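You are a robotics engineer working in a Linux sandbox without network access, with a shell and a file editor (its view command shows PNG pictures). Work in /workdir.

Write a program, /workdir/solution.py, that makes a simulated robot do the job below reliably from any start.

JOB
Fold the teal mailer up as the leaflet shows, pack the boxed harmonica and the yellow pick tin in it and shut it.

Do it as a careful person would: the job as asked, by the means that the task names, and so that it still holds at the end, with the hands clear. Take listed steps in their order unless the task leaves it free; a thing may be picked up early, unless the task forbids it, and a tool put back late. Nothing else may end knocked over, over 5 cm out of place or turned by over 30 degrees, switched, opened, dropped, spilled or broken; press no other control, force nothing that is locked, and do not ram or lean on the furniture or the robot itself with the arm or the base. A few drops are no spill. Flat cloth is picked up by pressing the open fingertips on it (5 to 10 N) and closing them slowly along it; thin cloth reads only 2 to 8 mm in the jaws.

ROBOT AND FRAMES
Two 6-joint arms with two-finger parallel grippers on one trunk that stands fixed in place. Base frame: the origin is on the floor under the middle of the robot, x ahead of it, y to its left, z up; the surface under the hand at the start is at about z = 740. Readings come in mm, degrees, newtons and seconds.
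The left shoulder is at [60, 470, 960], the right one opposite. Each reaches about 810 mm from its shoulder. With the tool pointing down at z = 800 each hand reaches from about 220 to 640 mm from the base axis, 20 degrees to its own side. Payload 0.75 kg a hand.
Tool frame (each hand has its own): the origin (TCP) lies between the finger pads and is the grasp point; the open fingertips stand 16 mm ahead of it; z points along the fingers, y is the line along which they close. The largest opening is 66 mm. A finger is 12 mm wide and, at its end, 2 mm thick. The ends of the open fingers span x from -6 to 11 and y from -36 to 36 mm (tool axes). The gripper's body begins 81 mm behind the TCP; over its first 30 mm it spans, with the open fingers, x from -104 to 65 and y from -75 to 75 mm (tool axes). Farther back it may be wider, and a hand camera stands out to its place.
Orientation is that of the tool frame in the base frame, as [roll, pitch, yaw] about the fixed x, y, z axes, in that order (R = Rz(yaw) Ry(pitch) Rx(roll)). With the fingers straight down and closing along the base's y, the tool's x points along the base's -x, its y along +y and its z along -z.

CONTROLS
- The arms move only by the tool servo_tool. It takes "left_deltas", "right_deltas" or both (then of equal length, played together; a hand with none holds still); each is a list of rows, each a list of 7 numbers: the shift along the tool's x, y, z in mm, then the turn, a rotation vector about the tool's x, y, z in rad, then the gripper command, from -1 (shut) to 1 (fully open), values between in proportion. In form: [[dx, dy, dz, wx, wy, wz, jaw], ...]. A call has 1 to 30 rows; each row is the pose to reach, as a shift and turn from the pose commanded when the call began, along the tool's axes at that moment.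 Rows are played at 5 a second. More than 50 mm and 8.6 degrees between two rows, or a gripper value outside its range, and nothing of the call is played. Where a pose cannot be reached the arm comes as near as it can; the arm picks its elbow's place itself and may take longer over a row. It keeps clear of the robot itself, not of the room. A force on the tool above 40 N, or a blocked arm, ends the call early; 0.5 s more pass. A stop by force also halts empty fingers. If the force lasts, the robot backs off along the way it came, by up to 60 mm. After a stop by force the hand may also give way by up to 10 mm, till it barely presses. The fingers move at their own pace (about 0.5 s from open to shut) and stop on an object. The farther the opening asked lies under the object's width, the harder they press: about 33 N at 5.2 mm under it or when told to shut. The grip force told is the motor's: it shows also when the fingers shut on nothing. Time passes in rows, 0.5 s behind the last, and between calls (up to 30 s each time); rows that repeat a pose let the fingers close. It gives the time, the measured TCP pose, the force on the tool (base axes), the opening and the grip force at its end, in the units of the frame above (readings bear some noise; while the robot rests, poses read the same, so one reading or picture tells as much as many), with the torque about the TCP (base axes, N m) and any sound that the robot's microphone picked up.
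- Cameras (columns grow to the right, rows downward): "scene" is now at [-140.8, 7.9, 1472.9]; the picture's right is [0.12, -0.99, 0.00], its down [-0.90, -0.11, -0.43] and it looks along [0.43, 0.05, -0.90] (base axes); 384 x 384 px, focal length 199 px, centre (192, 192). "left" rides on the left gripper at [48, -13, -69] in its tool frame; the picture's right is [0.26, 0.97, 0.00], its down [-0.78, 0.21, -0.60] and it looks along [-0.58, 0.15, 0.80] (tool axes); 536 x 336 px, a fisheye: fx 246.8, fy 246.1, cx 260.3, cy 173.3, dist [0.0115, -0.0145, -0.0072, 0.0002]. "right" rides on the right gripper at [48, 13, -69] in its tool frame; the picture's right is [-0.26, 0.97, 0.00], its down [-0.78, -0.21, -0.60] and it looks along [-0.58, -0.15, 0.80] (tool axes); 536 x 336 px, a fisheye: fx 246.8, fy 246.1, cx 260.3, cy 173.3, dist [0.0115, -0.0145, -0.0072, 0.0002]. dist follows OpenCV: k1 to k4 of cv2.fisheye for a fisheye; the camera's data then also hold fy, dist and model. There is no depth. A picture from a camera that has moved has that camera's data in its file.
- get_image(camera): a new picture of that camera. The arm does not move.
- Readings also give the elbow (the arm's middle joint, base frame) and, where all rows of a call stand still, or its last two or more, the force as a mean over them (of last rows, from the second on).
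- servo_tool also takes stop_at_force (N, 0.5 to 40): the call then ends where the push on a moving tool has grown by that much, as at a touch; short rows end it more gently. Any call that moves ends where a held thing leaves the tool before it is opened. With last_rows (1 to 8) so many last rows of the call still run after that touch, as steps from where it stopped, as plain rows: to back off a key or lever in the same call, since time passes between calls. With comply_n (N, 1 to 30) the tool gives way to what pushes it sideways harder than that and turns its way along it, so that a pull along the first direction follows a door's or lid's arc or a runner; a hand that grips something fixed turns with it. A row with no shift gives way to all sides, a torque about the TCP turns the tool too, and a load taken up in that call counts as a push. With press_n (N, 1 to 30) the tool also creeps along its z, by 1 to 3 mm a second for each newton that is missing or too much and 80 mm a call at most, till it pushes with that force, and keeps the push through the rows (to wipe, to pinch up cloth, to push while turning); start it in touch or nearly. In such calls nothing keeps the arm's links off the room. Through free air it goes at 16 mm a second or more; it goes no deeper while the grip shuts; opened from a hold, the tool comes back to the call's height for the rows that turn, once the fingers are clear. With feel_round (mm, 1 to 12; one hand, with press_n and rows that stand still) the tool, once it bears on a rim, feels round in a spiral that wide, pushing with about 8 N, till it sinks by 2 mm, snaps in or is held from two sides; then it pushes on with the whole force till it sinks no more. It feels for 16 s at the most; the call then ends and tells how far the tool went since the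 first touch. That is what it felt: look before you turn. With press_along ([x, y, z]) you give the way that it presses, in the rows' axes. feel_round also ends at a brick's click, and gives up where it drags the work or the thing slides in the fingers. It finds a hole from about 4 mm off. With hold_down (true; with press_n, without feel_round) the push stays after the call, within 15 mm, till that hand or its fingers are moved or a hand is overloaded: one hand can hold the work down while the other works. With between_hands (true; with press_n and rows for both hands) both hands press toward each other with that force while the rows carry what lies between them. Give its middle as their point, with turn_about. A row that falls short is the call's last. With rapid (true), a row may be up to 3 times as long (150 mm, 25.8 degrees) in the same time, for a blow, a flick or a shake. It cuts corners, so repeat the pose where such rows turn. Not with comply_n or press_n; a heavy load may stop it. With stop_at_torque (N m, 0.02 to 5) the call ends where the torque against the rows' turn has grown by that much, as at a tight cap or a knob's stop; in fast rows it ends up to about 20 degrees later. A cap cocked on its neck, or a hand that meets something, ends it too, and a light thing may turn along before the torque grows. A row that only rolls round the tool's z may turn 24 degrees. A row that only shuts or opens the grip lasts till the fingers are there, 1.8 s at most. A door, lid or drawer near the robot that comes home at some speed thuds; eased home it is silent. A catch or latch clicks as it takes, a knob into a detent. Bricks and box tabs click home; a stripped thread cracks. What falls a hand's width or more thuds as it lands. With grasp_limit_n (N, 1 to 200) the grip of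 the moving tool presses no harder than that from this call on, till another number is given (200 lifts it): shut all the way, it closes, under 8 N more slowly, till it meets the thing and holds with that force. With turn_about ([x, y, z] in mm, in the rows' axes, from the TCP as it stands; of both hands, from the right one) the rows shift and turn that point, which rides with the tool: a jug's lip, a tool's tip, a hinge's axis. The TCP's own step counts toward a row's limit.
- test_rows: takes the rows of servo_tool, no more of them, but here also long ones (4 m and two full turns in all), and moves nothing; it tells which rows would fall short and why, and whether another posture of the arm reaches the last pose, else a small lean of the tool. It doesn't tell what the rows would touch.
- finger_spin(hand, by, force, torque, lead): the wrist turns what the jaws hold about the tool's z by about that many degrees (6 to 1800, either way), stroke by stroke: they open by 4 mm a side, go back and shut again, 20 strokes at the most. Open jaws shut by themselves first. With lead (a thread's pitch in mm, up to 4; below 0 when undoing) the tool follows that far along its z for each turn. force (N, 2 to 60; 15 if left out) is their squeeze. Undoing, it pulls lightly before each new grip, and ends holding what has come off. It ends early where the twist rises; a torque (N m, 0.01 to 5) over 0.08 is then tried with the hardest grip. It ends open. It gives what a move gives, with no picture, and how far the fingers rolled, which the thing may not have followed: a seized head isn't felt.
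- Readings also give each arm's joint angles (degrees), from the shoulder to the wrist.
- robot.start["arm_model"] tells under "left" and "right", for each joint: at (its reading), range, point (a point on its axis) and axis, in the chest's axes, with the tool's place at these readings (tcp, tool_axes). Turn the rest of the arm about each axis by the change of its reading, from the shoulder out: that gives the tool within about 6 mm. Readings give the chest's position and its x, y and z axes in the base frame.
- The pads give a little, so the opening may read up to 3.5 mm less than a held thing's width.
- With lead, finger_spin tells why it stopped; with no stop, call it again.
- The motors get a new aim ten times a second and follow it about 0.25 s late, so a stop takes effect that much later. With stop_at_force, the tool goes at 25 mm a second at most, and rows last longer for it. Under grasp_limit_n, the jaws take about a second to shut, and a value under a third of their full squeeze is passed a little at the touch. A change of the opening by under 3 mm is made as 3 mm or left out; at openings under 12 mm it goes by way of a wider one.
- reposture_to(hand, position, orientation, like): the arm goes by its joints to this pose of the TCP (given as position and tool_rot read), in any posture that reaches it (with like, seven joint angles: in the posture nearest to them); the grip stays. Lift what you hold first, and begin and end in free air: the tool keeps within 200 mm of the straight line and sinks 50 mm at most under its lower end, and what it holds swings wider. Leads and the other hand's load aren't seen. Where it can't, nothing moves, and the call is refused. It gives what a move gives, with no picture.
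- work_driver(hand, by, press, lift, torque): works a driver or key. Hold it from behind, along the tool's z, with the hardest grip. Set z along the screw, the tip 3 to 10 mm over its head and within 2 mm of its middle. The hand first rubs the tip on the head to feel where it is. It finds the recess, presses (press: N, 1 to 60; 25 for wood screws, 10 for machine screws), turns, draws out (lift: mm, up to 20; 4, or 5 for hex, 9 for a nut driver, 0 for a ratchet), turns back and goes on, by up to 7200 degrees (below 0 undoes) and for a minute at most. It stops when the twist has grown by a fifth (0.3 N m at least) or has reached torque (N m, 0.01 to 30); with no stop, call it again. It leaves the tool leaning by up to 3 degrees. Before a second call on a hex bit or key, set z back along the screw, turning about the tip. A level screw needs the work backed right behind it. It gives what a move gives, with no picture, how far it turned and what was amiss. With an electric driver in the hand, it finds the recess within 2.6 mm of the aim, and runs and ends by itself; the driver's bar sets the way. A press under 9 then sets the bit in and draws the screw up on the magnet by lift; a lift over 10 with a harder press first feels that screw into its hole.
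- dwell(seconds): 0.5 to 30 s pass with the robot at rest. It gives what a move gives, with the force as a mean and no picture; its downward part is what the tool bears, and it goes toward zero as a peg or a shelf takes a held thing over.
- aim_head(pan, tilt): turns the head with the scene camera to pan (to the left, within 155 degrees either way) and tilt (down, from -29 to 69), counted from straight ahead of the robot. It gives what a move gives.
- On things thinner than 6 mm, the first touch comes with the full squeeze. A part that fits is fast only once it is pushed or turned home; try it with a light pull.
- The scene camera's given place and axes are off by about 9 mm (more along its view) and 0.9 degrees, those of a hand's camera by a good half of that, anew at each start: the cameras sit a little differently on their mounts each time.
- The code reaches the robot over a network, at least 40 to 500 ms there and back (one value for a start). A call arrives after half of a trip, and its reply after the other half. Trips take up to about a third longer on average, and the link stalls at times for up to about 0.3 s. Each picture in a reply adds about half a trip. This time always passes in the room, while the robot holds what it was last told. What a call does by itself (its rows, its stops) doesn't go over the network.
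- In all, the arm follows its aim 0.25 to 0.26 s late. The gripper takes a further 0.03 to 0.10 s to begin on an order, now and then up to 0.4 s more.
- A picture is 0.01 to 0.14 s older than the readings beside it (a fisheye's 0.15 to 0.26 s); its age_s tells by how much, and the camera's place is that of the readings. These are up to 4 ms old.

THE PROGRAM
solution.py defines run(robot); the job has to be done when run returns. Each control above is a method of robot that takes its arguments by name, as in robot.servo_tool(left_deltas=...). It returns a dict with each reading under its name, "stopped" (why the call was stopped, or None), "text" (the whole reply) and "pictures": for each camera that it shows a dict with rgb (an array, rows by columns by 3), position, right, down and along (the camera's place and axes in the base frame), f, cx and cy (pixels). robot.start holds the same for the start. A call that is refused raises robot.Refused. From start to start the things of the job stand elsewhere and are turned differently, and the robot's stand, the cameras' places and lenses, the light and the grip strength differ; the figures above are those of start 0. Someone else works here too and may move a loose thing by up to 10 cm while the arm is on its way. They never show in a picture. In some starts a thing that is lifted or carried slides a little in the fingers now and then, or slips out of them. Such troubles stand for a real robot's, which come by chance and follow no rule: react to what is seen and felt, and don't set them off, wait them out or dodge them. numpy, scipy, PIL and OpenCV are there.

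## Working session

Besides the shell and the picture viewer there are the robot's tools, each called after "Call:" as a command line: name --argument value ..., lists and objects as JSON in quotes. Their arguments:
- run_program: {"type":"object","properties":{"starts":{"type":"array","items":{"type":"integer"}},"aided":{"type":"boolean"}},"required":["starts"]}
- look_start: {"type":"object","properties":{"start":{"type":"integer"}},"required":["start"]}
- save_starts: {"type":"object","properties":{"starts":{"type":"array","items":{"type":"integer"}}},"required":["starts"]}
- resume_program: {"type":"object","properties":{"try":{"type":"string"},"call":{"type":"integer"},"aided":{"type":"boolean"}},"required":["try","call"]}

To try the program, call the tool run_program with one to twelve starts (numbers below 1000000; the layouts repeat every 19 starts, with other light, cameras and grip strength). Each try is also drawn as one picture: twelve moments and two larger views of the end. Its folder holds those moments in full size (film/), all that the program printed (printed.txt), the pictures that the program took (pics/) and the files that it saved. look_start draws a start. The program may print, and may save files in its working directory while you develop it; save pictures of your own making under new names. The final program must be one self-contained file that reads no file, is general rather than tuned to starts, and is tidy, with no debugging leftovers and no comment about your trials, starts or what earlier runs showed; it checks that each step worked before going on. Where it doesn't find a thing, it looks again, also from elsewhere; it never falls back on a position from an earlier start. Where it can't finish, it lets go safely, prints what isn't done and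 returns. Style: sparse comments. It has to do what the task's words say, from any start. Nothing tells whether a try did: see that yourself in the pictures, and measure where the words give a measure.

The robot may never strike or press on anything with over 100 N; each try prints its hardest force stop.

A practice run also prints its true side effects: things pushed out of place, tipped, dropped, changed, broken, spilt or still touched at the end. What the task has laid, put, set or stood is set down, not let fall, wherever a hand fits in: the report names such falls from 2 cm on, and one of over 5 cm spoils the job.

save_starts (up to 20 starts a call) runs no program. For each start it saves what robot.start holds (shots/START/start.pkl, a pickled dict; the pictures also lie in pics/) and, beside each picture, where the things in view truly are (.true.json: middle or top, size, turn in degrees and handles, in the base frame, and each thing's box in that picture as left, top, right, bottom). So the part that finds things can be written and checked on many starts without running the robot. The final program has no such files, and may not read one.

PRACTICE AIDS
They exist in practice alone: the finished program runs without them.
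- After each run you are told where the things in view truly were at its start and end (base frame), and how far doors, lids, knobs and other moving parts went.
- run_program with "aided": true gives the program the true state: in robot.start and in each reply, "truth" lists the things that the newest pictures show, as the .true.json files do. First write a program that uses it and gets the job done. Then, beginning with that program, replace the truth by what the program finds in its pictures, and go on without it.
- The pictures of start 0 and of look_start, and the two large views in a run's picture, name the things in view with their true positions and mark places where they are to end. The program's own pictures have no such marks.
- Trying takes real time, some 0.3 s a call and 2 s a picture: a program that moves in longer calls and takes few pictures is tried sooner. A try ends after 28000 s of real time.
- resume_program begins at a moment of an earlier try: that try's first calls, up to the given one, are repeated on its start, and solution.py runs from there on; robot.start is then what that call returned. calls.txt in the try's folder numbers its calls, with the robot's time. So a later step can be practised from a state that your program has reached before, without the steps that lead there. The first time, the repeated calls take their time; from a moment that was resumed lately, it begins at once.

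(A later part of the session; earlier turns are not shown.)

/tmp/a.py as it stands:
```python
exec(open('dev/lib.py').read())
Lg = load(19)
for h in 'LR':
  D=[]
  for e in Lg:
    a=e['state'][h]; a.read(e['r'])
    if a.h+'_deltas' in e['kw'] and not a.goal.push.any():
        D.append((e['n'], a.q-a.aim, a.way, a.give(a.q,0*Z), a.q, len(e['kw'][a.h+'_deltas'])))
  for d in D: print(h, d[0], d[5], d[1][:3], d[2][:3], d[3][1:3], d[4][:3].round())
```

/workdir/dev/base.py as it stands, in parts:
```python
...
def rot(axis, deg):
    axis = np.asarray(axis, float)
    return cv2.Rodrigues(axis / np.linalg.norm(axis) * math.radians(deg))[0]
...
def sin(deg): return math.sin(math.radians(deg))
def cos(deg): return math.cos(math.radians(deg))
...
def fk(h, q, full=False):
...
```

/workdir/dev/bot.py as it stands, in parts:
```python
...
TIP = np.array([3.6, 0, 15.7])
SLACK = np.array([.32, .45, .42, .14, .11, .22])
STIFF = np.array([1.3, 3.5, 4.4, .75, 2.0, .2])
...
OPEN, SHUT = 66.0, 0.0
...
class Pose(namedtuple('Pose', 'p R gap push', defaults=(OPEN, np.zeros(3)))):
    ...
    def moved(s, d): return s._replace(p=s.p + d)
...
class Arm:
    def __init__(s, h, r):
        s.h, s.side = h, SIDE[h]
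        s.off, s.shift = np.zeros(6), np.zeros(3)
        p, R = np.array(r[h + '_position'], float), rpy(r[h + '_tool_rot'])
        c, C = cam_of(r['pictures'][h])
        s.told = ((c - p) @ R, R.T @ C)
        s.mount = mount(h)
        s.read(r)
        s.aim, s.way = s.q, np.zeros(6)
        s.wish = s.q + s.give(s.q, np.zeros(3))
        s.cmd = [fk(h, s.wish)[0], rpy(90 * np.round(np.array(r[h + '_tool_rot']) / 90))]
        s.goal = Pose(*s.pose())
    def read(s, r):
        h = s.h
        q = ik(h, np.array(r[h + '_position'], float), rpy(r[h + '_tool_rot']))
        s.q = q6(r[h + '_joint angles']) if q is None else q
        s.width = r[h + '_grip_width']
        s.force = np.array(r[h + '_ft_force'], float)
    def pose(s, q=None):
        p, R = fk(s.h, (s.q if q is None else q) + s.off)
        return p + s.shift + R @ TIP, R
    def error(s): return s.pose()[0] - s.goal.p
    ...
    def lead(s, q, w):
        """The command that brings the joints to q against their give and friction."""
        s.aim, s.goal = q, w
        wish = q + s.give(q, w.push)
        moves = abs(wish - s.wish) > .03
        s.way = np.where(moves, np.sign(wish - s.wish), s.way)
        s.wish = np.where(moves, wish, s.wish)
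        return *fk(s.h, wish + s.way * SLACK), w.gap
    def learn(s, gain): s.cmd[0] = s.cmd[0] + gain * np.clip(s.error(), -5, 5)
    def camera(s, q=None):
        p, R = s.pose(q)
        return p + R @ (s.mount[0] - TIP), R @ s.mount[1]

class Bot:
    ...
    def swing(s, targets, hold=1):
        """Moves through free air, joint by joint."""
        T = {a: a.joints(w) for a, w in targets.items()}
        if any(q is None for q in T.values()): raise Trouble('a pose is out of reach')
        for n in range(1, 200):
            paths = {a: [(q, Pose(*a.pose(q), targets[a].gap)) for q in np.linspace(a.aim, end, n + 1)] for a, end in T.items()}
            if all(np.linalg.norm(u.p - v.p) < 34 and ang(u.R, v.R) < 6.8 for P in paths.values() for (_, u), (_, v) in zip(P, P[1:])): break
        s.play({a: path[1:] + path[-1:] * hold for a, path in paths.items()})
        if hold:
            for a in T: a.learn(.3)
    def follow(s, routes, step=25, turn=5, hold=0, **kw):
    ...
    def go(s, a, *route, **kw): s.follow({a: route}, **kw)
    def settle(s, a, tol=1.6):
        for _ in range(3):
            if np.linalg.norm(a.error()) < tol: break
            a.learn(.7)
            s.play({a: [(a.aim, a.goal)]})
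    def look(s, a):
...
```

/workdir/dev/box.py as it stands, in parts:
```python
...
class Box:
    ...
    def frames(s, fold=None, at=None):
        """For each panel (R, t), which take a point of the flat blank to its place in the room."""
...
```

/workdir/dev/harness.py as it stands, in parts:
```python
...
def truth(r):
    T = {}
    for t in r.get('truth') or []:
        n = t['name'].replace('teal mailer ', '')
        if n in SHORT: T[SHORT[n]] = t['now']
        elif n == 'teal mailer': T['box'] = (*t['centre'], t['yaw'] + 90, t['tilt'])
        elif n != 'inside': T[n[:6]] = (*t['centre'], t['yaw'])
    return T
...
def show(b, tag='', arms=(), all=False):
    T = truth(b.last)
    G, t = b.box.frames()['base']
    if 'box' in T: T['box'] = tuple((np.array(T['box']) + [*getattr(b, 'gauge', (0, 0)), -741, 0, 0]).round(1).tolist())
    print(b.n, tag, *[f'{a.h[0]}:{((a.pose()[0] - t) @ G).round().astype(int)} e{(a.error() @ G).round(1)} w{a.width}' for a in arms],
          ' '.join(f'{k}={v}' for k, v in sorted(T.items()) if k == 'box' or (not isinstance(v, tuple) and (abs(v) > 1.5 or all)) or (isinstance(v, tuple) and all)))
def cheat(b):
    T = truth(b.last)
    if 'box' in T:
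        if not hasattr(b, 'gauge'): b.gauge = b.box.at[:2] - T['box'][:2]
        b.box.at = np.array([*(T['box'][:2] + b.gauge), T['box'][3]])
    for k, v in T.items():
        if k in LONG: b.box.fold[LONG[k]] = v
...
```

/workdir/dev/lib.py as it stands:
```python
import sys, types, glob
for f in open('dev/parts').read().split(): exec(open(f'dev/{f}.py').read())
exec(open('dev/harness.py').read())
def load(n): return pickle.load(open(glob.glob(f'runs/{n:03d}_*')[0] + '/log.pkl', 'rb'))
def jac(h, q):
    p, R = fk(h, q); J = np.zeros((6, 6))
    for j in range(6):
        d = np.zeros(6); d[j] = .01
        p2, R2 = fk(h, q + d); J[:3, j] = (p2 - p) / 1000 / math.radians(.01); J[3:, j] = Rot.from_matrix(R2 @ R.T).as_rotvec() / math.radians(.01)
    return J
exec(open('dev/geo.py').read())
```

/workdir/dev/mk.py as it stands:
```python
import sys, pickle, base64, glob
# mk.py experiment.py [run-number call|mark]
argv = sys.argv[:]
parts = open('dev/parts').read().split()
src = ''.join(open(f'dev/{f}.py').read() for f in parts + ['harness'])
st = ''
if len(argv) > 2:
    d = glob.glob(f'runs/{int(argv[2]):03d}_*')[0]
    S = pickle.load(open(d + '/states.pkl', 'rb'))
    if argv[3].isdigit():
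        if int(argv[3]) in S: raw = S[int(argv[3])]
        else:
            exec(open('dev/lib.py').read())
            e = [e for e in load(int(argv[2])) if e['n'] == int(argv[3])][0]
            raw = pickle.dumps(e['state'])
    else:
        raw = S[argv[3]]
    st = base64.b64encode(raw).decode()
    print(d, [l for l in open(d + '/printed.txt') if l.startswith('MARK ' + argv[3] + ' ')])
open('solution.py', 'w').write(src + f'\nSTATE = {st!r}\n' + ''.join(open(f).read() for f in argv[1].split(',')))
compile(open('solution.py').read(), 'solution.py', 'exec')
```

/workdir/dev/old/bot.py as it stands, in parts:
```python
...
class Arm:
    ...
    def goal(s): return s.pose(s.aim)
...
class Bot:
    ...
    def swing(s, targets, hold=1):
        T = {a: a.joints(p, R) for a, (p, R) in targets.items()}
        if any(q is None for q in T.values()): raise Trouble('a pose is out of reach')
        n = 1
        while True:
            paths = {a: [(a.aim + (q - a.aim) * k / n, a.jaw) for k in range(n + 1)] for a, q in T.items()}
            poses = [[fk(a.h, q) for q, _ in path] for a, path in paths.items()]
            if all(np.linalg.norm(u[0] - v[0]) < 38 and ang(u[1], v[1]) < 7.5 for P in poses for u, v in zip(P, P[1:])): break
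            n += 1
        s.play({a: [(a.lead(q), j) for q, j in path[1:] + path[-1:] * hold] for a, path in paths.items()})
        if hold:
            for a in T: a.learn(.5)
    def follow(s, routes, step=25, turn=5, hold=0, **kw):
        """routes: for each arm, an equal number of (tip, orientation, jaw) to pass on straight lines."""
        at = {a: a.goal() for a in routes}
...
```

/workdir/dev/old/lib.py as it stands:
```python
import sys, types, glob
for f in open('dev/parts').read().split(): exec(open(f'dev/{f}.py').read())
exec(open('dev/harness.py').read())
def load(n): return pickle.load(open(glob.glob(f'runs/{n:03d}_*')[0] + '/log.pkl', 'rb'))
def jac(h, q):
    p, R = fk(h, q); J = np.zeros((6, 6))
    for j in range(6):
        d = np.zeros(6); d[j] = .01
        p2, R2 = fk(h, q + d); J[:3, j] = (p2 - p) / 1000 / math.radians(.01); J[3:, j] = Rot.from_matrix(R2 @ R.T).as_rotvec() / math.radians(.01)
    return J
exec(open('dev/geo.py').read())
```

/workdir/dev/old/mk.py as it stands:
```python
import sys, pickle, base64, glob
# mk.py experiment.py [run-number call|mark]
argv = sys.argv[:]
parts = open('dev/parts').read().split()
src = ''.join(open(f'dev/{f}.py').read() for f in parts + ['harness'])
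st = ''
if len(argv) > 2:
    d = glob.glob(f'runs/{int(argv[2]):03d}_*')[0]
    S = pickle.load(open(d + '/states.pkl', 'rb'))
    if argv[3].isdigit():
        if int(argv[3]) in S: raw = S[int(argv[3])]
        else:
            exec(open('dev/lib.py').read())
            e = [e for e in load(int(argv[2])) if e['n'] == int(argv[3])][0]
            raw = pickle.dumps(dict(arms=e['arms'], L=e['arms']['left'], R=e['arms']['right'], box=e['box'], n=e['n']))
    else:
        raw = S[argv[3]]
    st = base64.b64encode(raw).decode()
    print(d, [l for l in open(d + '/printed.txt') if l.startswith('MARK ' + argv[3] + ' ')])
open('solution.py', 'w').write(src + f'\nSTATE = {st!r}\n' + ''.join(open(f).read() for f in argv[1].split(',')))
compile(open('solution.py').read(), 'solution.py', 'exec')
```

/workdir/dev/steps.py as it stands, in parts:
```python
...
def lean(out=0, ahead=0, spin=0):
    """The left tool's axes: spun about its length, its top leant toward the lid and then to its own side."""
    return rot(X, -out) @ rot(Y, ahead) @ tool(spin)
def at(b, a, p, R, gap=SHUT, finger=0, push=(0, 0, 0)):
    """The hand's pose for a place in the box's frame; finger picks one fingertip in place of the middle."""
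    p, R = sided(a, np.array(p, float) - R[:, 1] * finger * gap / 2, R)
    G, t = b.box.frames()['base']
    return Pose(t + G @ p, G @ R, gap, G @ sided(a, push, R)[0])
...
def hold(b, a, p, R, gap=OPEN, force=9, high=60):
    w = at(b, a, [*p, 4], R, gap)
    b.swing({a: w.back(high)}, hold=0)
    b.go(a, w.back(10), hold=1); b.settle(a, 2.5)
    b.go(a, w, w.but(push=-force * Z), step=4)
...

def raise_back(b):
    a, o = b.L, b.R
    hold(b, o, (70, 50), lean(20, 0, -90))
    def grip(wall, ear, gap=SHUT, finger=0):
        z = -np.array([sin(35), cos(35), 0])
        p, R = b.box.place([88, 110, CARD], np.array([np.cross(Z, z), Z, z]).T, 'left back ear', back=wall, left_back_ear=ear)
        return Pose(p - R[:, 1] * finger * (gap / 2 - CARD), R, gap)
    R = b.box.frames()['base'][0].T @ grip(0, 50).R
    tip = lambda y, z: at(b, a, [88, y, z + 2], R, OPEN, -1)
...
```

```bash
cd /workdir; sed -i "s/    a=e\['state'\]\[h\]; a.read(e\['r'\])/    if e['name']!='servo_tool': continue\n    a=e['state'][h]; a.read(e['r'])/" /tmp/a.py; python3 /tmp/a.py
```

```text
L 2 10 [0.12 0.12 0.2 ] [1. 1. 1.] [-0.95 -0.48] [ 49.   9. 101.]
L 4 15 [-0.01 -0.03 -0.01] [-1.  1.  1.] [-1.1  -0.46] [ 47.  20. 103.]
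L 6 10 [-0.15 -0.03 -0.04] [1. 1. 1.] [-1.15 -0.48] [ 50.  22. 106.]
L 8 28 [0.02 0.45 0.  ] [-1. -1. -1.] [-1.13 -0.49] [ 50.  20. 105.]
L 10 8 [ 0.15 -0.17 -0.23] [-1.  1. -1.] [-1.18 -0.44] [48. 27. 94.]
L 12 15 [-0.07  0.07 -0.28] [-1.  1. -1.] [-1.32 -0.44] [39. 38. 74.]
L 14 9 [ 0.01  0.43 -0.13] [ 1. -1.  1.] [-1.3 -0.5] [57. 31. 86.]
L 16 11 [-0.1   0.18  0.13] [-1. -1.  1.] [-0.75 -0.5 ] [ 27.  -4. 107.]
L 31 12 [-0.05  0.26 -0.49] [-1. -1.  1.] [-0.71 -0.49] [ 27.  -6. 116.]
L 32 9 [-0.01 -0.13 -0.21] [ 1.  1. -1.] [-1.11 -0.41] [ 34.  25. 109.]
L 35 5 [-0.13  0.5  -0.31] [-1. -1.  1.] [-0.88 -0.37] [ 47.  13. 129.]
L 42 30 [ 0.06  0.07 -0.06] [-1.  1. -1.] [-1.03 -0.32] [ 31.  27. 115.]
L 43 11 [ 0.07 -0.33  0.04] [-1.  1. -1.] [-1.08 -0.32] [ 25.  31. 111.]
L 44 3 [-0.23 -0.31  0.33] [ 1.  1. -1.] [-1.12 -0.28] [ 26.  38. 109.]
L 45 1 [-0.07 -0.07  0.06] [ 1.  1. -1.] [-1.12 -0.28] [ 26.  38. 109.]
L 46 8 [-1.4  -0.73  0.77] [ 1.  1. -1.] [-1.15 -0.29] [ 26.  40. 106.]
L 47 19 [ 0.46  0.55 -0.1 ] [ 1. -1. -1.] [-1.17 -0.33] [ 29.  38. 103.]
L 48 4 [-0.05  0.08 -0.2 ] [ 1.  1. -1.] [-1.2  -0.33] [ 30.  40. 101.]
L 49 8 [ 0.19  0.03 -0.25] [-1.  1.  1.] [-1.16 -0.3 ] [ 28.  41. 105.]
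L 50 4 [ 0.24  0.05 -0.01] [-1.  1.  1.] [-1.16 -0.29] [ 28.  41. 106.]
L 53 30 [ 0.28 -0.12  0.21] [-1.  1. -1.] [-1.06 -0.29] [ 32.  33. 122.]
L 54 11 [0.09 0.11 0.03] [-1.  1. -1.] [-1.16 -0.31] [ 27.  39. 112.]
L 55 8 [ 0.    0.56 -0.16] [ 1. -1.  1.] [-1.16 -0.31] [ 28.  38. 112.]
L 56 8 [ 0.09  0.82 -0.27] [ 1. -1.  1.] [-1.14 -0.32] [ 30.  36. 114.]
L 57 7 [-0.09  0.63 -0.19] [ 1. -1.  1.] [-1.11 -0.32] [ 33.  33. 119.]
L 58 7 [ 0.08  0.58 -0.14] [ 1. -1.  1.] [-1.07 -0.31] [ 38.  32. 123.]
L 59 5 [ 0.02  0.16 -0.08] [1. 1. 1.] [-1.05 -0.29] [ 42.  32. 127.]
L 61 30 [ 0.11  0.   -0.11] [-1.  1. -1.] [-1.16 -0.32] [ 27.  38. 112.]
L 62 2 [ 0.06  0.1  -0.21] [-1.  1. -1.] [-1.17 -0.32] [ 27.  39. 111.]
L 63 3 [ 0.08  0.6  -0.07] [ 1. -1.  1.] [-1.12 -0.3 ] [ 30.  37. 118.]
L 64 3 [0.09 0.46 0.18] [ 1. -1.  1.] [-1.11 -0.3 ] [ 30.  36. 119.]
L 65 3 [-0.07  0.63 -0.47] [-1. -1.  1.] [-1.  -0.3] [ 24.  28. 126.]
R 1 9 [ 0.06  0.84 -0.14] [-1. -1.  1.] [-0.76 -0.5 ] [ 28.  -3. 107.]
R 17 8 [0.23 0.07 0.35] [ 1.  1. -1.] [-1.   -0.48] [51. 12. 98.]
R 19 15 [-0.13  0.03 -0.09] [-1.  1.  1.] [-1.14 -0.47] [49. 22. 99.]
R 21 10 [ 0.11 -0.1   0.12] [1. 1. 1.] [-1.2  -0.49] [ 52.  24. 103.]
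R 23 28 [-0.19  0.37  0.15] [-1. -1. -1.] [-1.18 -0.49] [ 52.  22. 101.]
R 25 8 [-0.06 -0.23  0.02] [-1.  1. -1.] [-1.23 -0.45] [49. 30. 89.]
R 27 15 [-0.03 -0.09 -0.27] [-1.  1. -1.] [-1.35 -0.45] [41. 40. 69.]
R 29 9 [0.15 0.17 0.74] [ 1. -1.  1.] [-1.34 -0.5 ] [58. 34. 82.]
R 31 12 [ 0.07  0.32 -0.28] [-1. -1.  1.] [-0.7  -0.49] [ 29.  -6. 117.]
R 32 9 [-0.    0.2  -0.11] [ 1.  1. -1.] [-1.1  -0.39] [ 40.  26. 109.]
R 35 5 [-0.32  0.47 -0.25] [-1. -1.  1.] [-1.05 -0.38] [ 40.  23. 111.]
R 36 4 [-0.04 -0.57  0.54] [ 1.  1. -1.] [-1.34 -0.46] [48. 38. 83.]
R 37 3 [-0.   -0.35  0.13] [ 1.  1. -1.] [-1.39 -0.44] [49. 45. 80.]
R 38 1 [-0.03 -0.21  0.03] [ 1.  1. -1.] [-1.39 -0.44] [49. 45. 80.]
R 39 1 [-0.05 -0.19  0.05] [ 1.  1. -1.] [-1.39 -0.44] [49. 45. 80.]
R 40 1 [-0.01 -0.18  0.65] [ 1.  1. -1.] [-1.39 -0.44] [49. 45. 80.]
R 51 8 [-0.13  0.01  1.68] [-1. -1.  1.] [-1.34 -0.45] [48. 39. 84.]
R 52 11 [-0.88  0.11  1.31] [-1. -1.  1.] [-0.69 -0.49] [ 28.  -7. 118.]
```

```bash
cd /workdir; cat > /tmp/a.py <<'E'
exec(open('dev/lib.py').read())
Lg = load(19)
for e in Lg:
    if e['name']!='servo_tool' or e['n']<35 or e['n']>54: continue
    a=e['state']['R']; a.read(e['r'])
    print(e['n'], a.error(), a.cmd[0]-fk('right',a.q)[0], a.force, e['r']['time_s'], e['kw'].get('right_deltas',[[]])[-1][:3])
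print(Lg[39]['r']['text'])
E
python3 /tmp/a.py
```

```text
35 [ 1.59 -0.53 -2.01] [ 2.27  1.23 12.67] [ 6.9  6.1 -4.8] 76.8 [3.5629690732247226, -4.71827849133924, -74.07978685805467]
36 [-0.86 -0.21  2.87] [ 3.19  7.51 10.02] [-7.7 -9.   0.6] 78.3 [-78.39655239979969, -79.45591227969412, 37.20051547053515]
37 [-0.04  0.87  2.91] [ 3.01  8.25 10.6 ] [-8.2 -9.5  4.1] 79.8 [-2.531148558064266, 0.7017501340087215, 49.65295512976963]
38 [0.72 1.72 2.33] [ 2.31  7.45 11.2 ] [-4.5 -4.3  4.4] 80.8 [1.2481040816615157, 0.14552391260755784, 1.71762564156041]
39 [1.83 2.57 2.23] [ 1.31  6.65 11.3 ] [-0.9 -1.6  3.8] 81.8 [1.5254475415309852, 0.8088069924509335, 1.17564133391978]
40 [ 0.37  1.39 -0.4 ] [ 2.81  7.85 13.9 ] [3.9 4.4 1.6] 82.8 [1.85589093065696, 1.7046486949810669, 0.9754472599987698]
41 [-0.15 -1.58  1.23] [-5.12 -1.7  -8.26] [ 5.   2.7 16.6] 84.8 [16.199948680067394, 11.85158834949784, 25.7843454869975]
42 [-0.31 -1.68  1.14] [-5.02 -1.6  -8.16] [ 0.2 -2.6 17.5] 91.6 []
43 [-0.31 -1.68  1.14] [-5.02 -1.6  -8.16] [-0.3 -1.1 15.4] 94.6 []
44 [-0.31 -1.68  1.14] [-5.02 -1.6  -8.16] [ 0.8 -1.3 16.8] 96.0 []
45 [-0.31 -1.68  1.14] [-5.02 -1.6  -8.16] [-0.2 -1.6 16.9] 97.0 []
46 [ 0.45 -3.21  0.64] [-5.82 -0.1  -7.66] [ 1.6 -0.4 18.7] 99.4 []
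47 [ 1.07 -4.66  0.81] [-6.42  1.3  -7.86] [ 2.1 -2.5 18.6] 104.0 []
48 [ 1.07 -4.66  0.81] [-6.42  1.3  -7.86] [ 1.7 -1.6 19.6] 105.6 []
49 [ 0.97 -4.66  0.81] [-6.32  1.3  -7.86] [ 1.5 -1.3 18.8] 107.9 []
50 [ 0.97 -4.66  0.81] [-6.32  1.3  -7.86] [ 0.4 -2.5 19.6] 109.5 []
51 [-2.56 -3.52 -7.43] [ 7.88  5.18 24.14] [ 8.1  9.6 -5.3] 112.0 [-6.336732024544749, -10.82120164883303, -82.00188548732937]
52 [ 1.53 -4.71 -7.01] [-0.26  3.02 13.72] [ 6.5  5.2 -0.3] 115.0 [173.75908420198436, 103.24220429063244, -209.43824272955237]
53 [ 0.67 -5.42 -7.3 ] [ 1.    2.31 12.52] [ 5.   2.6 -0.7] 121.8 []
54 [ 0.57 -5.62 -7.3 ] [ 1.1   2.51 12.52] [ 5.   2.5 -0.3] 124.8 []
time_s: 82.8
left_position: [303.9, 162.2, 822.6]
left_tool_rot: [-177.9, 26.0, 116.8]
left_ft_force: [3.9, -5.2, -5.2]
left_torque: [-0.02, -0.07, -0.02]
left_grip_width: 0.0
left_grip_force: 25.4
left_joint angles: [47.1, 13.0, 0.0, 129.2, 34.3, 16.0, -47.9]
left_elbow: [145.0, 377.9, 1239.1]
right_position: [367.2, -28.4, 767.4]
right_tool_rot: [179.8, 19.1, -75.4]
right_ft_force: [3.9, 4.4, 1.6]
right_torque: [-0.16, 0.06, -0.01]
right_grip_width: 65.8
right_grip_force: 0.1
right_joint angles: [49.4, 45.0, 0.0, 80.5, 22.2, 45.8, -69.6]
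right_elbow: [225.1, -276.9, 1130.2]
right joints allow a turn about the tool's z of: [240.0, -100.0]
chest position: [0.1, 0.0, 960.0]
chest axes: [[1.0, 0.0, 0.0], [0.0, 1.0, 0.0], [0.0, 0.0, 1.0]]
head pan, tilt: [3.6, 61.6]
```

```bash
cd /workdir; cat > /tmp/a.py <<'E'
exec(open('dev/lib.py').read())
Lg = load(19)
for e in Lg:
    if e['name']!='servo_tool' or e['n']<32 or e['n']>35: continue
    T=truth(e['r']); bx=Box(T['box'][0]+.8,T['box'][1]+4.7,T['box'][3]); G,t=bx.frames()['base']
    for h in 'LR':
        a=e['state'][h]; a.read(e['r'])
        print(e['n'], h, a.error(), a.force, (a.pose()[0]-t)@G, T['box'])
E
python3 /tmp/a.py
```

```text
32 L [1.1  0.28 1.41] [-7.7  5.8  3.5] [ 86.1  130.49  58.79] (334.0, 8.0, 741.0, 9.0, 0)
32 R [ 0.56  1.05 -0.68] [-5.2 -6.4  2.9] [   0.69 -144.39   56.7 ] (334.0, 8.0, 741.0, 9.0, 0)
33 L [-0.77  0.83  2.77] [-5.7  6.8 13. ] [ 84.35 105.96   5.77] (334.0, 8.0, 741.0, 9.0, 0)
33 R [-0.21 -1.26  2.19] [-3.  -3.9 10.9] [  -0.43 -121.18    5.19] (334.0, 8.0, 741.0, 9.0, 0)
34 L [10.52  2.79  3.38] [ 8.1 -0.7  0.8] [ 69.   111.42   6.38] (288.0, 0.0, 741.0, 18.0, 0)
34 R [ 7.12 -1.71  2.51] [7.1 2.4 1.9] [  -4.72 -122.2     5.51] (288.0, 0.0, 741.0, 18.0, 0)
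35 L [ 0.61  0.22 -2.29] [ 5.3 -7.  -5.9] [ 58.62 140.92  64.15] (286.0, 0.0, 742.0, 18.0, 0)
35 R [ 1.59 -0.53 -2.01] [ 6.9  6.1 -4.8] [  -5.65 -149.49   64.43] (286.0, 0.0, 742.0, 18.0, 0)
```

```bash
cd /workdir; python3 - <<'E'
s = open('dev/bot.py').read()
s = s.replace("SLACK = np.array([.32, .45, .42, .14, .11, .22])", "SLACK = np.array([[.32, .85, .45, .14, .11, .22], [.32, .5, .55, .25, .11, .3]])")
s = s.replace("s.aim, s.way = s.q, np.zeros(6)\n", "s.aim, s.way, s.slack = s.q, np.ones(6), SLACK.copy()\n")
s = s.replace("return *fk(s.h, wish + s.way * SLACK), w.gap", "return *fk(s.h, wish + np.where(s.way > 0, s.slack[1], -s.slack[0])), w.gap")
s = s.replace("    def learn(s, gain): s.cmd[0] = s.cmd[0] + gain * np.clip(s.error(), -5, 5)\n", """    def learn(s, gain):
        k = (s.way > 0).astype(int), np.arange(6)
        s.slack[k] = np.clip(s.slack[k] + gain * np.clip((s.aim - s.q) * s.way, -.6, .6), SLACK[k] - .4, SLACK[k] + .5)
""")
s = s.replace("""            a.learn(.7)
            s.play""", """            a.learn(.5)
            a.way = np.where(abs(a.aim - a.q) > .12, np.sign(a.aim - a.q), a.way)
            s.play""")
s = s.replace("for a in T: a.learn(.3)", "for a in T: a.learn(.25)")
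open('dev/bot.py','w').write(s)
s = open('dev/steps.py').read()
s = s.replace("def raise_back(b):", '''def toe(R, finger):
    """How far the lowest corner of a fingertip lies under its front edge's middle."""
    return 4.85 * abs(R[2, 0]) + max(0, -2.2 * finger * R[2, 1])
def pry(b, a, edge, out, R, finger, radius, force=7, top=25):
    """Lifts a flat panel by the friction of one fingertip on its cut edge."""
    tip = lambda d, z, push=0 * Z: at(b, a, np.r_[edge, z + toe(R, finger)] + d * out, R, OPEN, finger, push)
    b.swing({a: tip(16, 45)})
    b.go(a, tip(7, 5), hold=1); b.settle(a)
    b.go(a, tip(7, 0, -2.5 * Z), tip(0, 0, -2.5 * Z), tip(0, 0, -2.5 * Z - force * out), step=2.5); show(b, 'in', [a])
    b.go(a, *[tip(math.sqrt(radius ** 2 - z * z) - radius, z, -force * out) for z in range(0, top + 1, 2)], step=3); show(b, 'up', [a])
    return tip

def raise_back(b):''')
open('dev/steps.py','w').write(s)
E
cat > dev/e2.py <<'E'
def main(b):
    a, o = b.L, b.R
    for x in (a, o): x.slack = SLACK.copy()
    hold(b, o, (70, 50), lean(20, 0, -90)); show(b, 'hold', [o])
    z = -np.array([sin(35), cos(35), 0]); R0 = np.array([np.cross(Z, z), Z, z]).T
    for R, f in ((rot(X, 50) @ R0, 5), (rot(X, 50) @ R0, 8), (rot(X, 50) @ R0, 11), (lean(40, 0, 180), 5), (lean(40, 0, 180), 8), (lean(15, 0, 180), 5), (lean(15, 0, 180), 8)):
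        cheat(b); print(f)
        try: tip = pry(b, a, (85, 134), Y, R, -1, 49, f, 10)
        except Trouble as e: print(e); continue
        b.go(a, tip(0, 2), tip(8, 2), step=3)
E
python3 dev/mk.py dev/e2.py 19 dragged
```

```text
runs/019_start4 ['MARK dragged 35\n']
```

Call:
resume_program --try "019_start4" --call 35 --aided true

```text
start 4: the program ran to its end; ended at 167 s after 41 calls; force stops 0; side effects: fan box is still touched; fan box back is still touched; picture: runs/020_start4/film.png
truly, at the start (base frame, mm): teal mailer middle [334.0, 8.0, 741.0], turned -81.0 degrees; boxed harmonica middle [427.0, 414.0, 750.0], turned -150.0 degrees; teal mailer inside top [338.0, 9.0, 743.0], turned -81.0 degrees; yellow pick tin middle [335.0, -280.0, 748.0], turned -90.0 degrees; teal mailer right front ear middle [269.0, -111.0, 741.0], turned to -0.0 degrees (shut 90.0, open 0.0); teal mailer left inner wall middle [306.0, 192.0, 741.0], turned to 0.0 degrees (shut 90.0, open 0.0); teal mailer left wall top middle [311.0, 160.0, 741.0], turned to 0.0 degrees (shut 90.0, open 0.0); teal mailer front wall middle [252.0, -4.0, 741.0], turned to 0.0 degrees (shut 90.0, open 0.0); teal mailer right outer wall middle [352.0, -109.0, 741.0], turned to -0.0 degrees (shut 90.0, open 0.0); teal mailer left back ear middle [399.0, 128.0, 741.0], turned to 0.0 degrees (shut 90.0, open 0.0); teal mailer left outer wall middle [316.0, 126.0, 741.0], turned to -0.0 degrees (shut 90.0, open 0.0); teal mailer right wall top middle [358.0, -143.0, 741.0], turned to 0.0 degrees (shut 90.0, open 0.0); teal mailer right inner wall middle [363.0, -176.0, 741.0], turned to 0.0 degrees (shut 90.0, open 0.0); teal mailer left lid wing middle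 [484.0, 132.0, 741.0], turned to 0.0 degrees (shut 90.0, open 0.0); teal mailer right back ear middle [432.0, -86.0, 741.0], turned to 0.0 degrees (shut 90.0, open 0.0); teal mailer left front ear middle [236.0, 103.0, 741.0], turned to -0.0 degrees (shut 90.0, open 0.0)
truly, at the end (base frame, mm): teal mailer middle [287.0, -3.0, 741.0], turned -73.0 degrees; boxed harmonica middle [427.0, 414.0, 750.0], turned -150.0 degrees; teal mailer inside top [291.0, -1.0, 743.0], turned -73.0 degrees; yellow pick tin middle [335.0, -280.0, 748.0], turned -90.0 degrees; teal mailer left back ear middle [334.0, 125.0, 741.0], turned to 0.0 degrees (shut 90.0, open 0.0); teal mailer back wall middle [368.0, 22.0, 741.0], turned to -0.0 degrees (shut 90.0, open 0.0); teal mailer right back ear middle [398.0, -82.0, 742.0], turned to 0.0 degrees (shut 90.0, open 0.0); teal mailer left outer wall middle [252.0, 111.0, 742.0], turned to -0.0 degrees (shut 90.0, open 0.0); teal mailer left lid wing middle [417.0, 141.0, 742.0], turned to 0.0 degrees (shut 90.0, open 0.0); teal mailer left wall top middle [242.0, 143.0, 742.0], turned to 0.0 degrees (shut 90.0, open 0.0); teal mailer right outer wall middle [322.0, -116.0, 742.0], turned to 0.0 degrees (shut 90.0, open 0.0); teal mailer lid middle [446.0, 46.0, 741.0], turned to 0.0 degrees (shut 90.0, open 0.0); teal mailer right lid wing middle [476.0, -48.0, 742.0], turned to 0.0 degrees (shut 90.0, open 0.0); teal mailer left inner wall middle [232.0, 175.0, 742.0], turned to -0.0 degrees (shut 90.0, open 0.0); teal mailer right wall top middle [332.0, -149.0, 742.0], turned to 0.1 degrees (shut 90.0, open 0.0); teal mailer right inner wall middle [342.0, -180.0, 742.0], turned to -0.0 degrees (shut 90.0, open 0.0)
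truly, parts that move: teal mailer right front ear turns from 90 (shut) to 0 (open) degrees: -0 at the start, -0 to -0 on the way, 0 at the end; teal mailer left inner wall turns from 90 (shut) to 0 (open) degrees: 0 at the start, 0 to 0 on the way, -0 at the end; teal mailer left wall top turns from 90 (shut) to 0 (open) degrees: 0 at the start, 0 to 0 on the way, 0 at the end; teal mailer front wall turns from 90 (shut) to 0 (open) degrees: 0 at the start, 0 to 0 on the way, 0 at the end; teal mailer right outer wall turns from 90 (shut) to 0 (open) degrees: -0 at the start, -0 to -0 on the way, 0 at the end; teal mailer left back ear turns from 90 (shut) to 0 (open) degrees: 0 at the start, 0 to 12.9 on the way, 0 at the end; teal mailer left outer wall turns from 90 (shut) to 0 (open) degrees: -0 at the start, -0 to -0 on the way, -0 at the end; teal mailer right wall top turns from 90 (shut) to 0 (open) degrees: 0 at the start, 0 to 0.1 on the way, 0.1 at the end
39 hold r:[ 71 -50   5] e[ 1.2 -0.2  0.8] w65.8 box=(286.8, 4.7, 0.0, 18.0, 0.0)
5
43 in l:[ 86 110  27] e[1.3 0.9 1.9] w66.1 box=(286.8, 4.7, 0.0, 18.0, 0.0)
44 up l:[ 80 105  37] e[-4.8 -2.7  2.4] w66.1 box=(286.8, 4.7, 0.0, 18.0, 0.0)
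8
48 in l:[ 88 109  27] e[2.6 0.7 2. ] w66.1 box=(286.8, 3.7, 0.0, 18.0, 0.0)
49 up l:[ 78 100  39] e[-7.4 -7.6  4.3] w66.1 box=(286.8, 3.7, 0.0, 18.0, 0.0)
11
53 in l:[ 87 109  27] e[ 2.5 -0.1  2.2] w66.1 box=(286.8, 2.7, 0.0, 18.0, 0.0)
54 up l:[ 89 106  38] e[ 3.6 -1.4  3.1] w66.1 Lbe=12.9 box=(287.8, 2.7, 0.0, 17.0, 0.0)
5
58 in l:[ 84 108  26] e[-0.8 -1.1  3.9] w66.1 box=(287.8, 1.7, 0.0, 17.0, 0.0)
59 up l:[ 82 102  36] e[-2.8 -5.5  3.9] w66.1 box=(287.8, 1.7, 0.0, 17.0, 0.0)
8
63 in l:[ 85 108  26] e[ 0.3 -0.5  3. ] w66.1 box=(287.8, 1.7, 0.0, 17.0, 0.0)
64 up l:[79 99 38] e[-6.1 -8.9  5.5] w66.1 box=(287.8, 1.7, 0.0, 17.0, 0.0)
5
69 in l:[ 84 102  11] e[-1.3  0.3  2.3] w66.1 box=(287.8, 1.7, 0.0, 17.0, 0.0)
70 up l:[81 95 22] e[-4.5 -6.2  2.6] w66.1 box=(287.8, 1.7, 0.0, 17.0, 0.0)
8
74 in l:[ 84 102  11] e[-1.5 -0.3  2.3] w66.1 box=(287.8, 1.7, 0.0, 17.0, 0.0)
75 up l:[78 91 25] e[ -6.7 -10.6   6.3] w66.1 box=(287.8, 1.7, 0.0, 17.0, 0.0)
```

```bash
cd /workdir; grep -l "in jaw" runs/*/printed.txt; grep -v TEXT $(grep -l "in jaw" runs/*/printed.txt | head -1) | cut -c1-170 | tail -18
```

```text
runs/012_start4/printed.txt
34 R r:[ 72.77 -47.1    4.82] e[ 2.28  3.3  12.82] F[ -9.8 -10.8  15.3] w66.1 box=(336.0, 11.0, 741.0, 9.0, 0)
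41 in 10 6 -1 l:[ 83.11 102.93   6.19] e[1.91 7.82 1.46] F[-11.7  13.3   9.4] w66.1 box=(337.0, 12.0, 741.0, 9.0, 0)
42 up l:[ 84.4  102.44  13.  ] e[ 2.95  9.52 -4.73] F[ 1.2  4.3 -5.9] w66.1 Lbe=7.8 box=(337.0, 13.0, 741.0, 8.0, 0)
49 in 10 11 -1 l:[ 84.09 102.09   6.07] e[ 2.44 12.04  1.34] F[-14.4  17.8  12.8] w66.1 Lbe=1.3 box=(338.0, 13.0, 741.0, 8.0, 0)
50 up l:[ 86.18 101.36   9.78] e[ 4.34 13.59 -7.95] F[-1.1  7.7 -7. ] w66.1 Lbe=6.0 box=(339.0, 14.0, 741.0, 8.0, 0)
55 in 25 11 -1 l:[ 84.53 104.11  15.4 ] e[ 3.16 11.49  2.45] F[-15.2  17.2  14.1] w66.1 Lbe=1.2 box=(339.0, 14.0, 741.0, 7.0, 0)
56 up l:[ 85.11 104.02  18.45] e[ 3.5  13.45 -7.5 ] F[-1.6  7.8 -6. ] w66.1 Lbe=4.9 box=(340.0, 14.0, 741.0, 7.0, 0)
62 in 45 11 -1 l:[ 89.17 110.31  26.18] e[ 7.8  11.68  3.84] F[-13.3  17.1  15.9] w65.8 Lbe=1.3 box=(341.0, 14.0, 741.0, 7.0, 0)
63 up l:[ 86.76 109.98  28.27] e[ 5.2  13.05 -7.07] F[ 4.7  3.2 -7.8] w66.1 Lbe=3.8 box=(341.0, 14.0, 741.0, 6.0, 0)
69 in 10 8 -3 l:[ 83.39 102.26   5.74] e[2.45 9.06 3.01] F[-13.4  15.2  12.5] w66.1 Lbe=0.9 box=(341.0, 15.0, 741.0, 6.0, 0)
70 up l:[ 84.89 101.36  12.85] e[ 3.84 10.32 -4.88] F[ 0.6  5.6 -6. ] w66.1 Lbe=8.6 box=(342.0, 15.0, 741.0, 6.0, 0)
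75 in jaw 10 5 l:[ 82.79 111.63   4.19] e[ 2.03  7.38 -0.54] F[-3.   6.1  6.5] w42.8 Lbe=1.3 box=(343.0, 15.0, 741.0, 5.0, 0)
76 up l:[ 84.99 113.34  13.9 ] e[ 4.04  9.31 -3.83] F[ 5.9  1.5 -5.7] w35.3 Lbe=13.1 box=(344.0, 15.0, 741.0, 4.0, 0)
82 in jaw 25 8 l:[ 78.6  104.86  11.79] e[-1.32 -2.28 -1.16] F[-4.8  3.7  2.3] w0.0 Lbe=0.7 box=(349.0, 1.0, 741.0, -2.0, 0)
83 up l:[ 77.68 105.35  22.5 ] e[-2.26 -1.82 -3.44] F[ 7.8 -5.2 -7.5] w0.0 Lbe=0.7 box=(349.0, 1.0, 741.0, -2.0, 0)
91 in press 10 5 l:[ 83.36 102.55   6.42] e[3.4  0.94 1.69] F[-11.2  12.5   5. ] w66.1 box=(349.0, 1.0, 741.0, -2.0, 0)
92 up l:[93.39 96.78 21.33] e[13.22 -5.18  3.6 ] F[-7.3 14.8  0.7] w66.1 Lbe=17.6 box=(353.0, 2.0, 742.0, -5.0, 0)
```

```bash
cd /workdir; cat > dev/e2.py <<'E'
def main(b):
    a, o = b.L, b.R
    for x in (a, o): x.slack = SLACK.copy()
    hold(b, o, (70, 50), lean(20, 0, -90), force=15); show(b, 'hold', [o])
    z = -np.array([sin(35), cos(35), 0]); R0 = np.array([np.cross(Z, z), Z, z]).T
    for R in (rot(X, 50) @ R0, lean(15, 0, 180)):
      for f, zs in ((11, 0), (11, -1), (14, 0), (14, -1), (17, -1)):
        cheat(b); out = Y; finger = -1
        tip = lambda d, z, push=0 * Z: at(b, a, np.r_[85, 134, z + toe(R, finger)] + d * out, R, OPEN, finger, push)
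        if f == 11 and zs == 0: b.swing({a: tip(16, 45)})
        b.go(a, tip(7, 5), hold=1)
        b.go(a, tip(7, 0, -2.5 * Z), tip(1, 0, -2.5 * Z), step=2.5); z0 = a.error()[2]
        if zs == 0: b.go(a, tip(0, 0, -2.5 * Z), tip(0, 0, -2.5 * Z - f * out))
        else: b.go(a, tip(0, 0, -2.5 * Z), tip(0, 0, -4 * Z - f * out), tip(0, -1, -1 * Z - f * out))
        v = [(round(a.error()[2] - z0, 1), truth(b.last)['Lbe'])]
        for z in (2, 4, 6, 9):
            b.go(a, tip(0, z, -f * out), step=1.2); v.append((round(a.error()[2] + z - z0, 1), round(truth(b.last)['Lbe'] * .86, 1)))
        print(f, zs, round(z0, 1), *[f'{p}/{q}' for p, q in v], truth(b.last)['box'])
        b.go(a, tip(0, 6), tip(0, 2), tip(8, 2), step=3)
E
python3 dev/mk.py dev/e2.py 19 dragged
```

```text
runs/019_start4 ['MARK dragged 35\n']
```

Call:
resume_program --try "019_start4" --call 35 --aided true

```text
start 4: the program ran to its end; ended at 233 s after 90 calls; force stops 0; side effects: fan box is still touched; fan box back is still touched; picture: runs/021_start4/film.png
truly, at the start (base frame, mm): teal mailer middle [334.0, 8.0, 741.0], turned -81.0 degrees; boxed harmonica middle [427.0, 414.0, 750.0], turned -150.0 degrees; teal mailer inside top [338.0, 9.0, 743.0], turned -81.0 degrees; yellow pick tin middle [335.0, -280.0, 748.0], turned -90.0 degrees; teal mailer right front ear middle [269.0, -111.0, 741.0], turned to -0.0 degrees (shut 90.0, open 0.0); teal mailer left inner wall middle [306.0, 192.0, 741.0], turned to 0.0 degrees (shut 90.0, open 0.0); teal mailer left wall top middle [311.0, 160.0, 741.0], turned to 0.0 degrees (shut 90.0, open 0.0); teal mailer front wall middle [252.0, -4.0, 741.0], turned to 0.0 degrees (shut 90.0, open 0.0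); teal mailer right outer wall middle [352.0, -109.0, 741.0], turned to -0.0 degrees (shut 90.0, open 0.0); teal mailer left back ear middle [399.0, 128.0, 741.0], turned to 0.0 degrees (shut 90.0, open 0.0); teal mailer left outer wall middle [316.0, 126.0, 741.0], turned to -0.0 degrees (shut 90.0, open 0.0); teal mailer right wall top middle [358.0, -143.0, 741.0], turned to 0.0 degrees (shut 90.0, open 0.0); teal mailer right inner wall middle [363.0, -176.0, 741.0], turned to 0.0 degrees (shut 90.0, open 0.0); teal mailer left lid wing middle [484.0, 132.0, 741.0], turned to 0.0 degrees (shut 90.0, open 0.0); teal mailer right back ear middle [432.0, -86.0, 741.0], turned to 0.0 degrees (shut 90.0, open 0.0); teal mailer left front ear middle [236.0, 103.0, 741.0], turned to -0.0 degrees (shut 90.0, open 0.0)
truly, at the end (base frame, mm): teal mailer middle [288.0, -4.0, 742.0], turned -72.0 degrees; boxed harmonica middle [427.0, 414.0, 750.0], turned -150.0 degrees; teal mailer inside top [292.0, -3.0, 743.0], turned -72.0 degrees; yellow pick tin middle [335.0, -280.0, 748.0], turned -90.0 degrees; teal mailer left back ear middle [332.0, 125.0, 742.0], turned to 0.1 degrees (shut 90.0, open 0.0); teal mailer back wall middle [368.0, 23.0, 741.0], turned to -0.0 degrees (shut 90.0, open 0.0); teal mailer right back ear middle [401.0, -81.0, 742.0], turned to 0.1 degrees (shut 90.0, open 0.0); teal mailer left outer wall middle [250.0, 109.0, 742.0], turned to 0.0 degrees (shut 90.0, open 0.0); teal mailer left lid wing middle [415.0, 143.0, 742.0], turned to 0.1 degrees (shut 90.0, open 0.0); teal mailer left wall top middle [240.0, 141.0, 742.0], turned to -0.0 degrees (shut 90.0, open 0.0); teal mailer right outer wall middle [326.0, -117.0, 741.0], turned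 to 0.0 degrees (shut 90.0, open 0.0); teal mailer left inner wall middle [229.0, 172.0, 742.0], turned to -0.0 degrees (shut 90.0, open 0.0); teal mailer right lid wing middle [478.0, -45.0, 742.0], turned to 0.1 degrees (shut 90.0, open 0.0); teal mailer lid middle [446.0, 49.0, 742.0], turned to 0.0 degrees (shut 90.0, open 0.0); teal mailer right inner wall middle [347.0, -181.0, 742.0], turned to -0.0 degrees (shut 90.0, open 0.0); teal mailer front wall middle [209.0, -31.0, 742.0], turned to 0.0 degrees (shut 90.0, open 0.0)
truly, parts that move: teal mailer right front ear turns from 90 (shut) to 0 (open) degrees: -0 at the start, -0 to -0 on the way, 0 at the end; teal mailer left inner wall turns from 90 (shut) to 0 (open) degrees: 0 at the start, 0 to 0 on the way, -0 at the end; teal mailer left wall top turns from 90 (shut) to 0 (open) degrees: 0 at the start, 0 to 0 on the way, -0 at the end; teal mailer front wall turns from 90 (shut) to 0 (open) degrees: 0 at the start, 0 to 0 on the way, 0 at the end; teal mailer right outer wall turns from 90 (shut) to 0 (open) degrees: -0 at the start, -0 to -0 on the way, 0 at the end; teal mailer left back ear turns from 90 (shut) to 0 (open) degrees: 0 at the start, 0 to 11.2 on the way, 0.1 at the end; teal mailer left outer wall turns from 90 (shut) to 0 (open) degrees: -0 at the start, -0 to -0 on the way, 0 at the end; teal mailer right wall top turns from 90 (shut) to 0 (open) degrees: 0 at the start, 0 to 0.1 on the way, 0.1 at the end
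41 hold r:[ 69 -51   5] e[-0.7 -1.3  0.7] w65.8 box=(286.8, 4.7, 1.0, 18.0, 0.0)
11 0 1.4 0.2/-0.0 0.6/0.3 3.3/3.0 4.3/4.0 8.8/8.4 (286.0, -1.0, 742.0, 18.0, 0)
11 -1 1.3 1.3/0.1 0.5/0.3 2.1/1.9 3.8/3.4 7.9/7.7 (286.0, -1.0, 742.0, 18.0, 0)
14 0 1.2 0.7/0.4 0.9/0.6 3.2/2.9 5.0/4.6 9.6/9.4 (286.0, -2.0, 742.0, 18.0, 0)
14 -1 1.3 1.6/0.2 0.8/0.4 1.5/1.2 2.8/2.8 8.4/8.0 (287.0, -3.0, 742.0, 19.0, 0)
17 -1 1.3 1.6/0.2 1.2/0.8 2.5/2.0 5.6/5.1 9.4/8.9 (288.0, -4.0, 742.0, 19.0, 0)
11 0 -0.5 3.4/0.6 3.9/0.9 4.1/1.2 15.4/0.9 19.2/0.9 (288.0, -4.0, 742.0, 19.0, 0)
11 -1 -0.2 3.9/1.2 3.1/1.3 5.0/3.2 7.7/5.8 10.5/8.8 (288.0, -4.0, 742.0, 19.0, 0)
14 0 -0.2 3.4/0.9 3.4/0.9 3.9/1.4 6.3/3.8 21.5/0.6 (288.0, -4.0, 741.0, 19.0, 0)
14 -1 -0.3 4.5/1.1 3.7/1.0 4.0/1.3 18.2/0.9 22.6/0.9 (288.0, -4.0, 742.0, 19.0, 0)
17 -1 0.0 3.9/1.5 3.2/1.5 5.5/3.8 8.2/6.4 11.3/9.6 (288.0, -4.0, 742.0, 18.0, 0)
```

```bash
cd /workdir; cat > dev/e2.py <<'E'
def main(b):
    a, o = b.L, b.R
    for x in (a, o): x.slack = SLACK.copy()
    hold(b, o, (70, 50), lean(20, 0, -90), force=15); show(b, 'hold', [o])
    for tilt, psi in ((0, -20), (15, -35), (25, -20), (30, 0), (40, 0), (40, -20), (55, 0), (55, 25)):
      R = lean(tilt, psi, 0)
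      for k, (f, dn) in enumerate(((12, 2.5), (12, 7), (16, 7))):
        cheat(b); out = Y; finger = 1
        tip = lambda d, z, push=0 * Z: at(b, a, np.r_[85, 134, z + toe(R, finger)] + d * out, R, OPEN, finger, push)
        if k == 0: b.go(a, a.goal.moved(30 * Z)); b.swing({a: tip(16, 35)})
        b.go(a, tip(7, 5), hold=1)
        b.go(a, tip(7, 0, -2.5 * Z), tip(1, 0, -2.5 * Z), step=2.5); z0 = a.error()[2]
        b.go(a, tip(0, 0, -dn * Z), tip(0, 0, -dn * Z - f * out))
        v = [(round(a.error()[2] - z0, 1), round(truth(b.last)['Lbe'] * .86, 1))]
        b.go(a, tip(0, 0, -f * out), tip(0, 9, -f * out), step=1.5); v.append((round(a.error()[2] + 9 - z0, 1), round(truth(b.last)['Lbe'] * .86, 1)))
        print(tilt, psi, f, dn, round(z0, 1), *[f'{p}/{q}' for p, q in v])
        b.go(a, tip(0, 6), tip(0, 2), tip(8, 2), step=3)
E
python3 dev/mk.py dev/e2.py 19 dragged
```

```text
runs/019_start4 ['MARK dragged 35\n']
```

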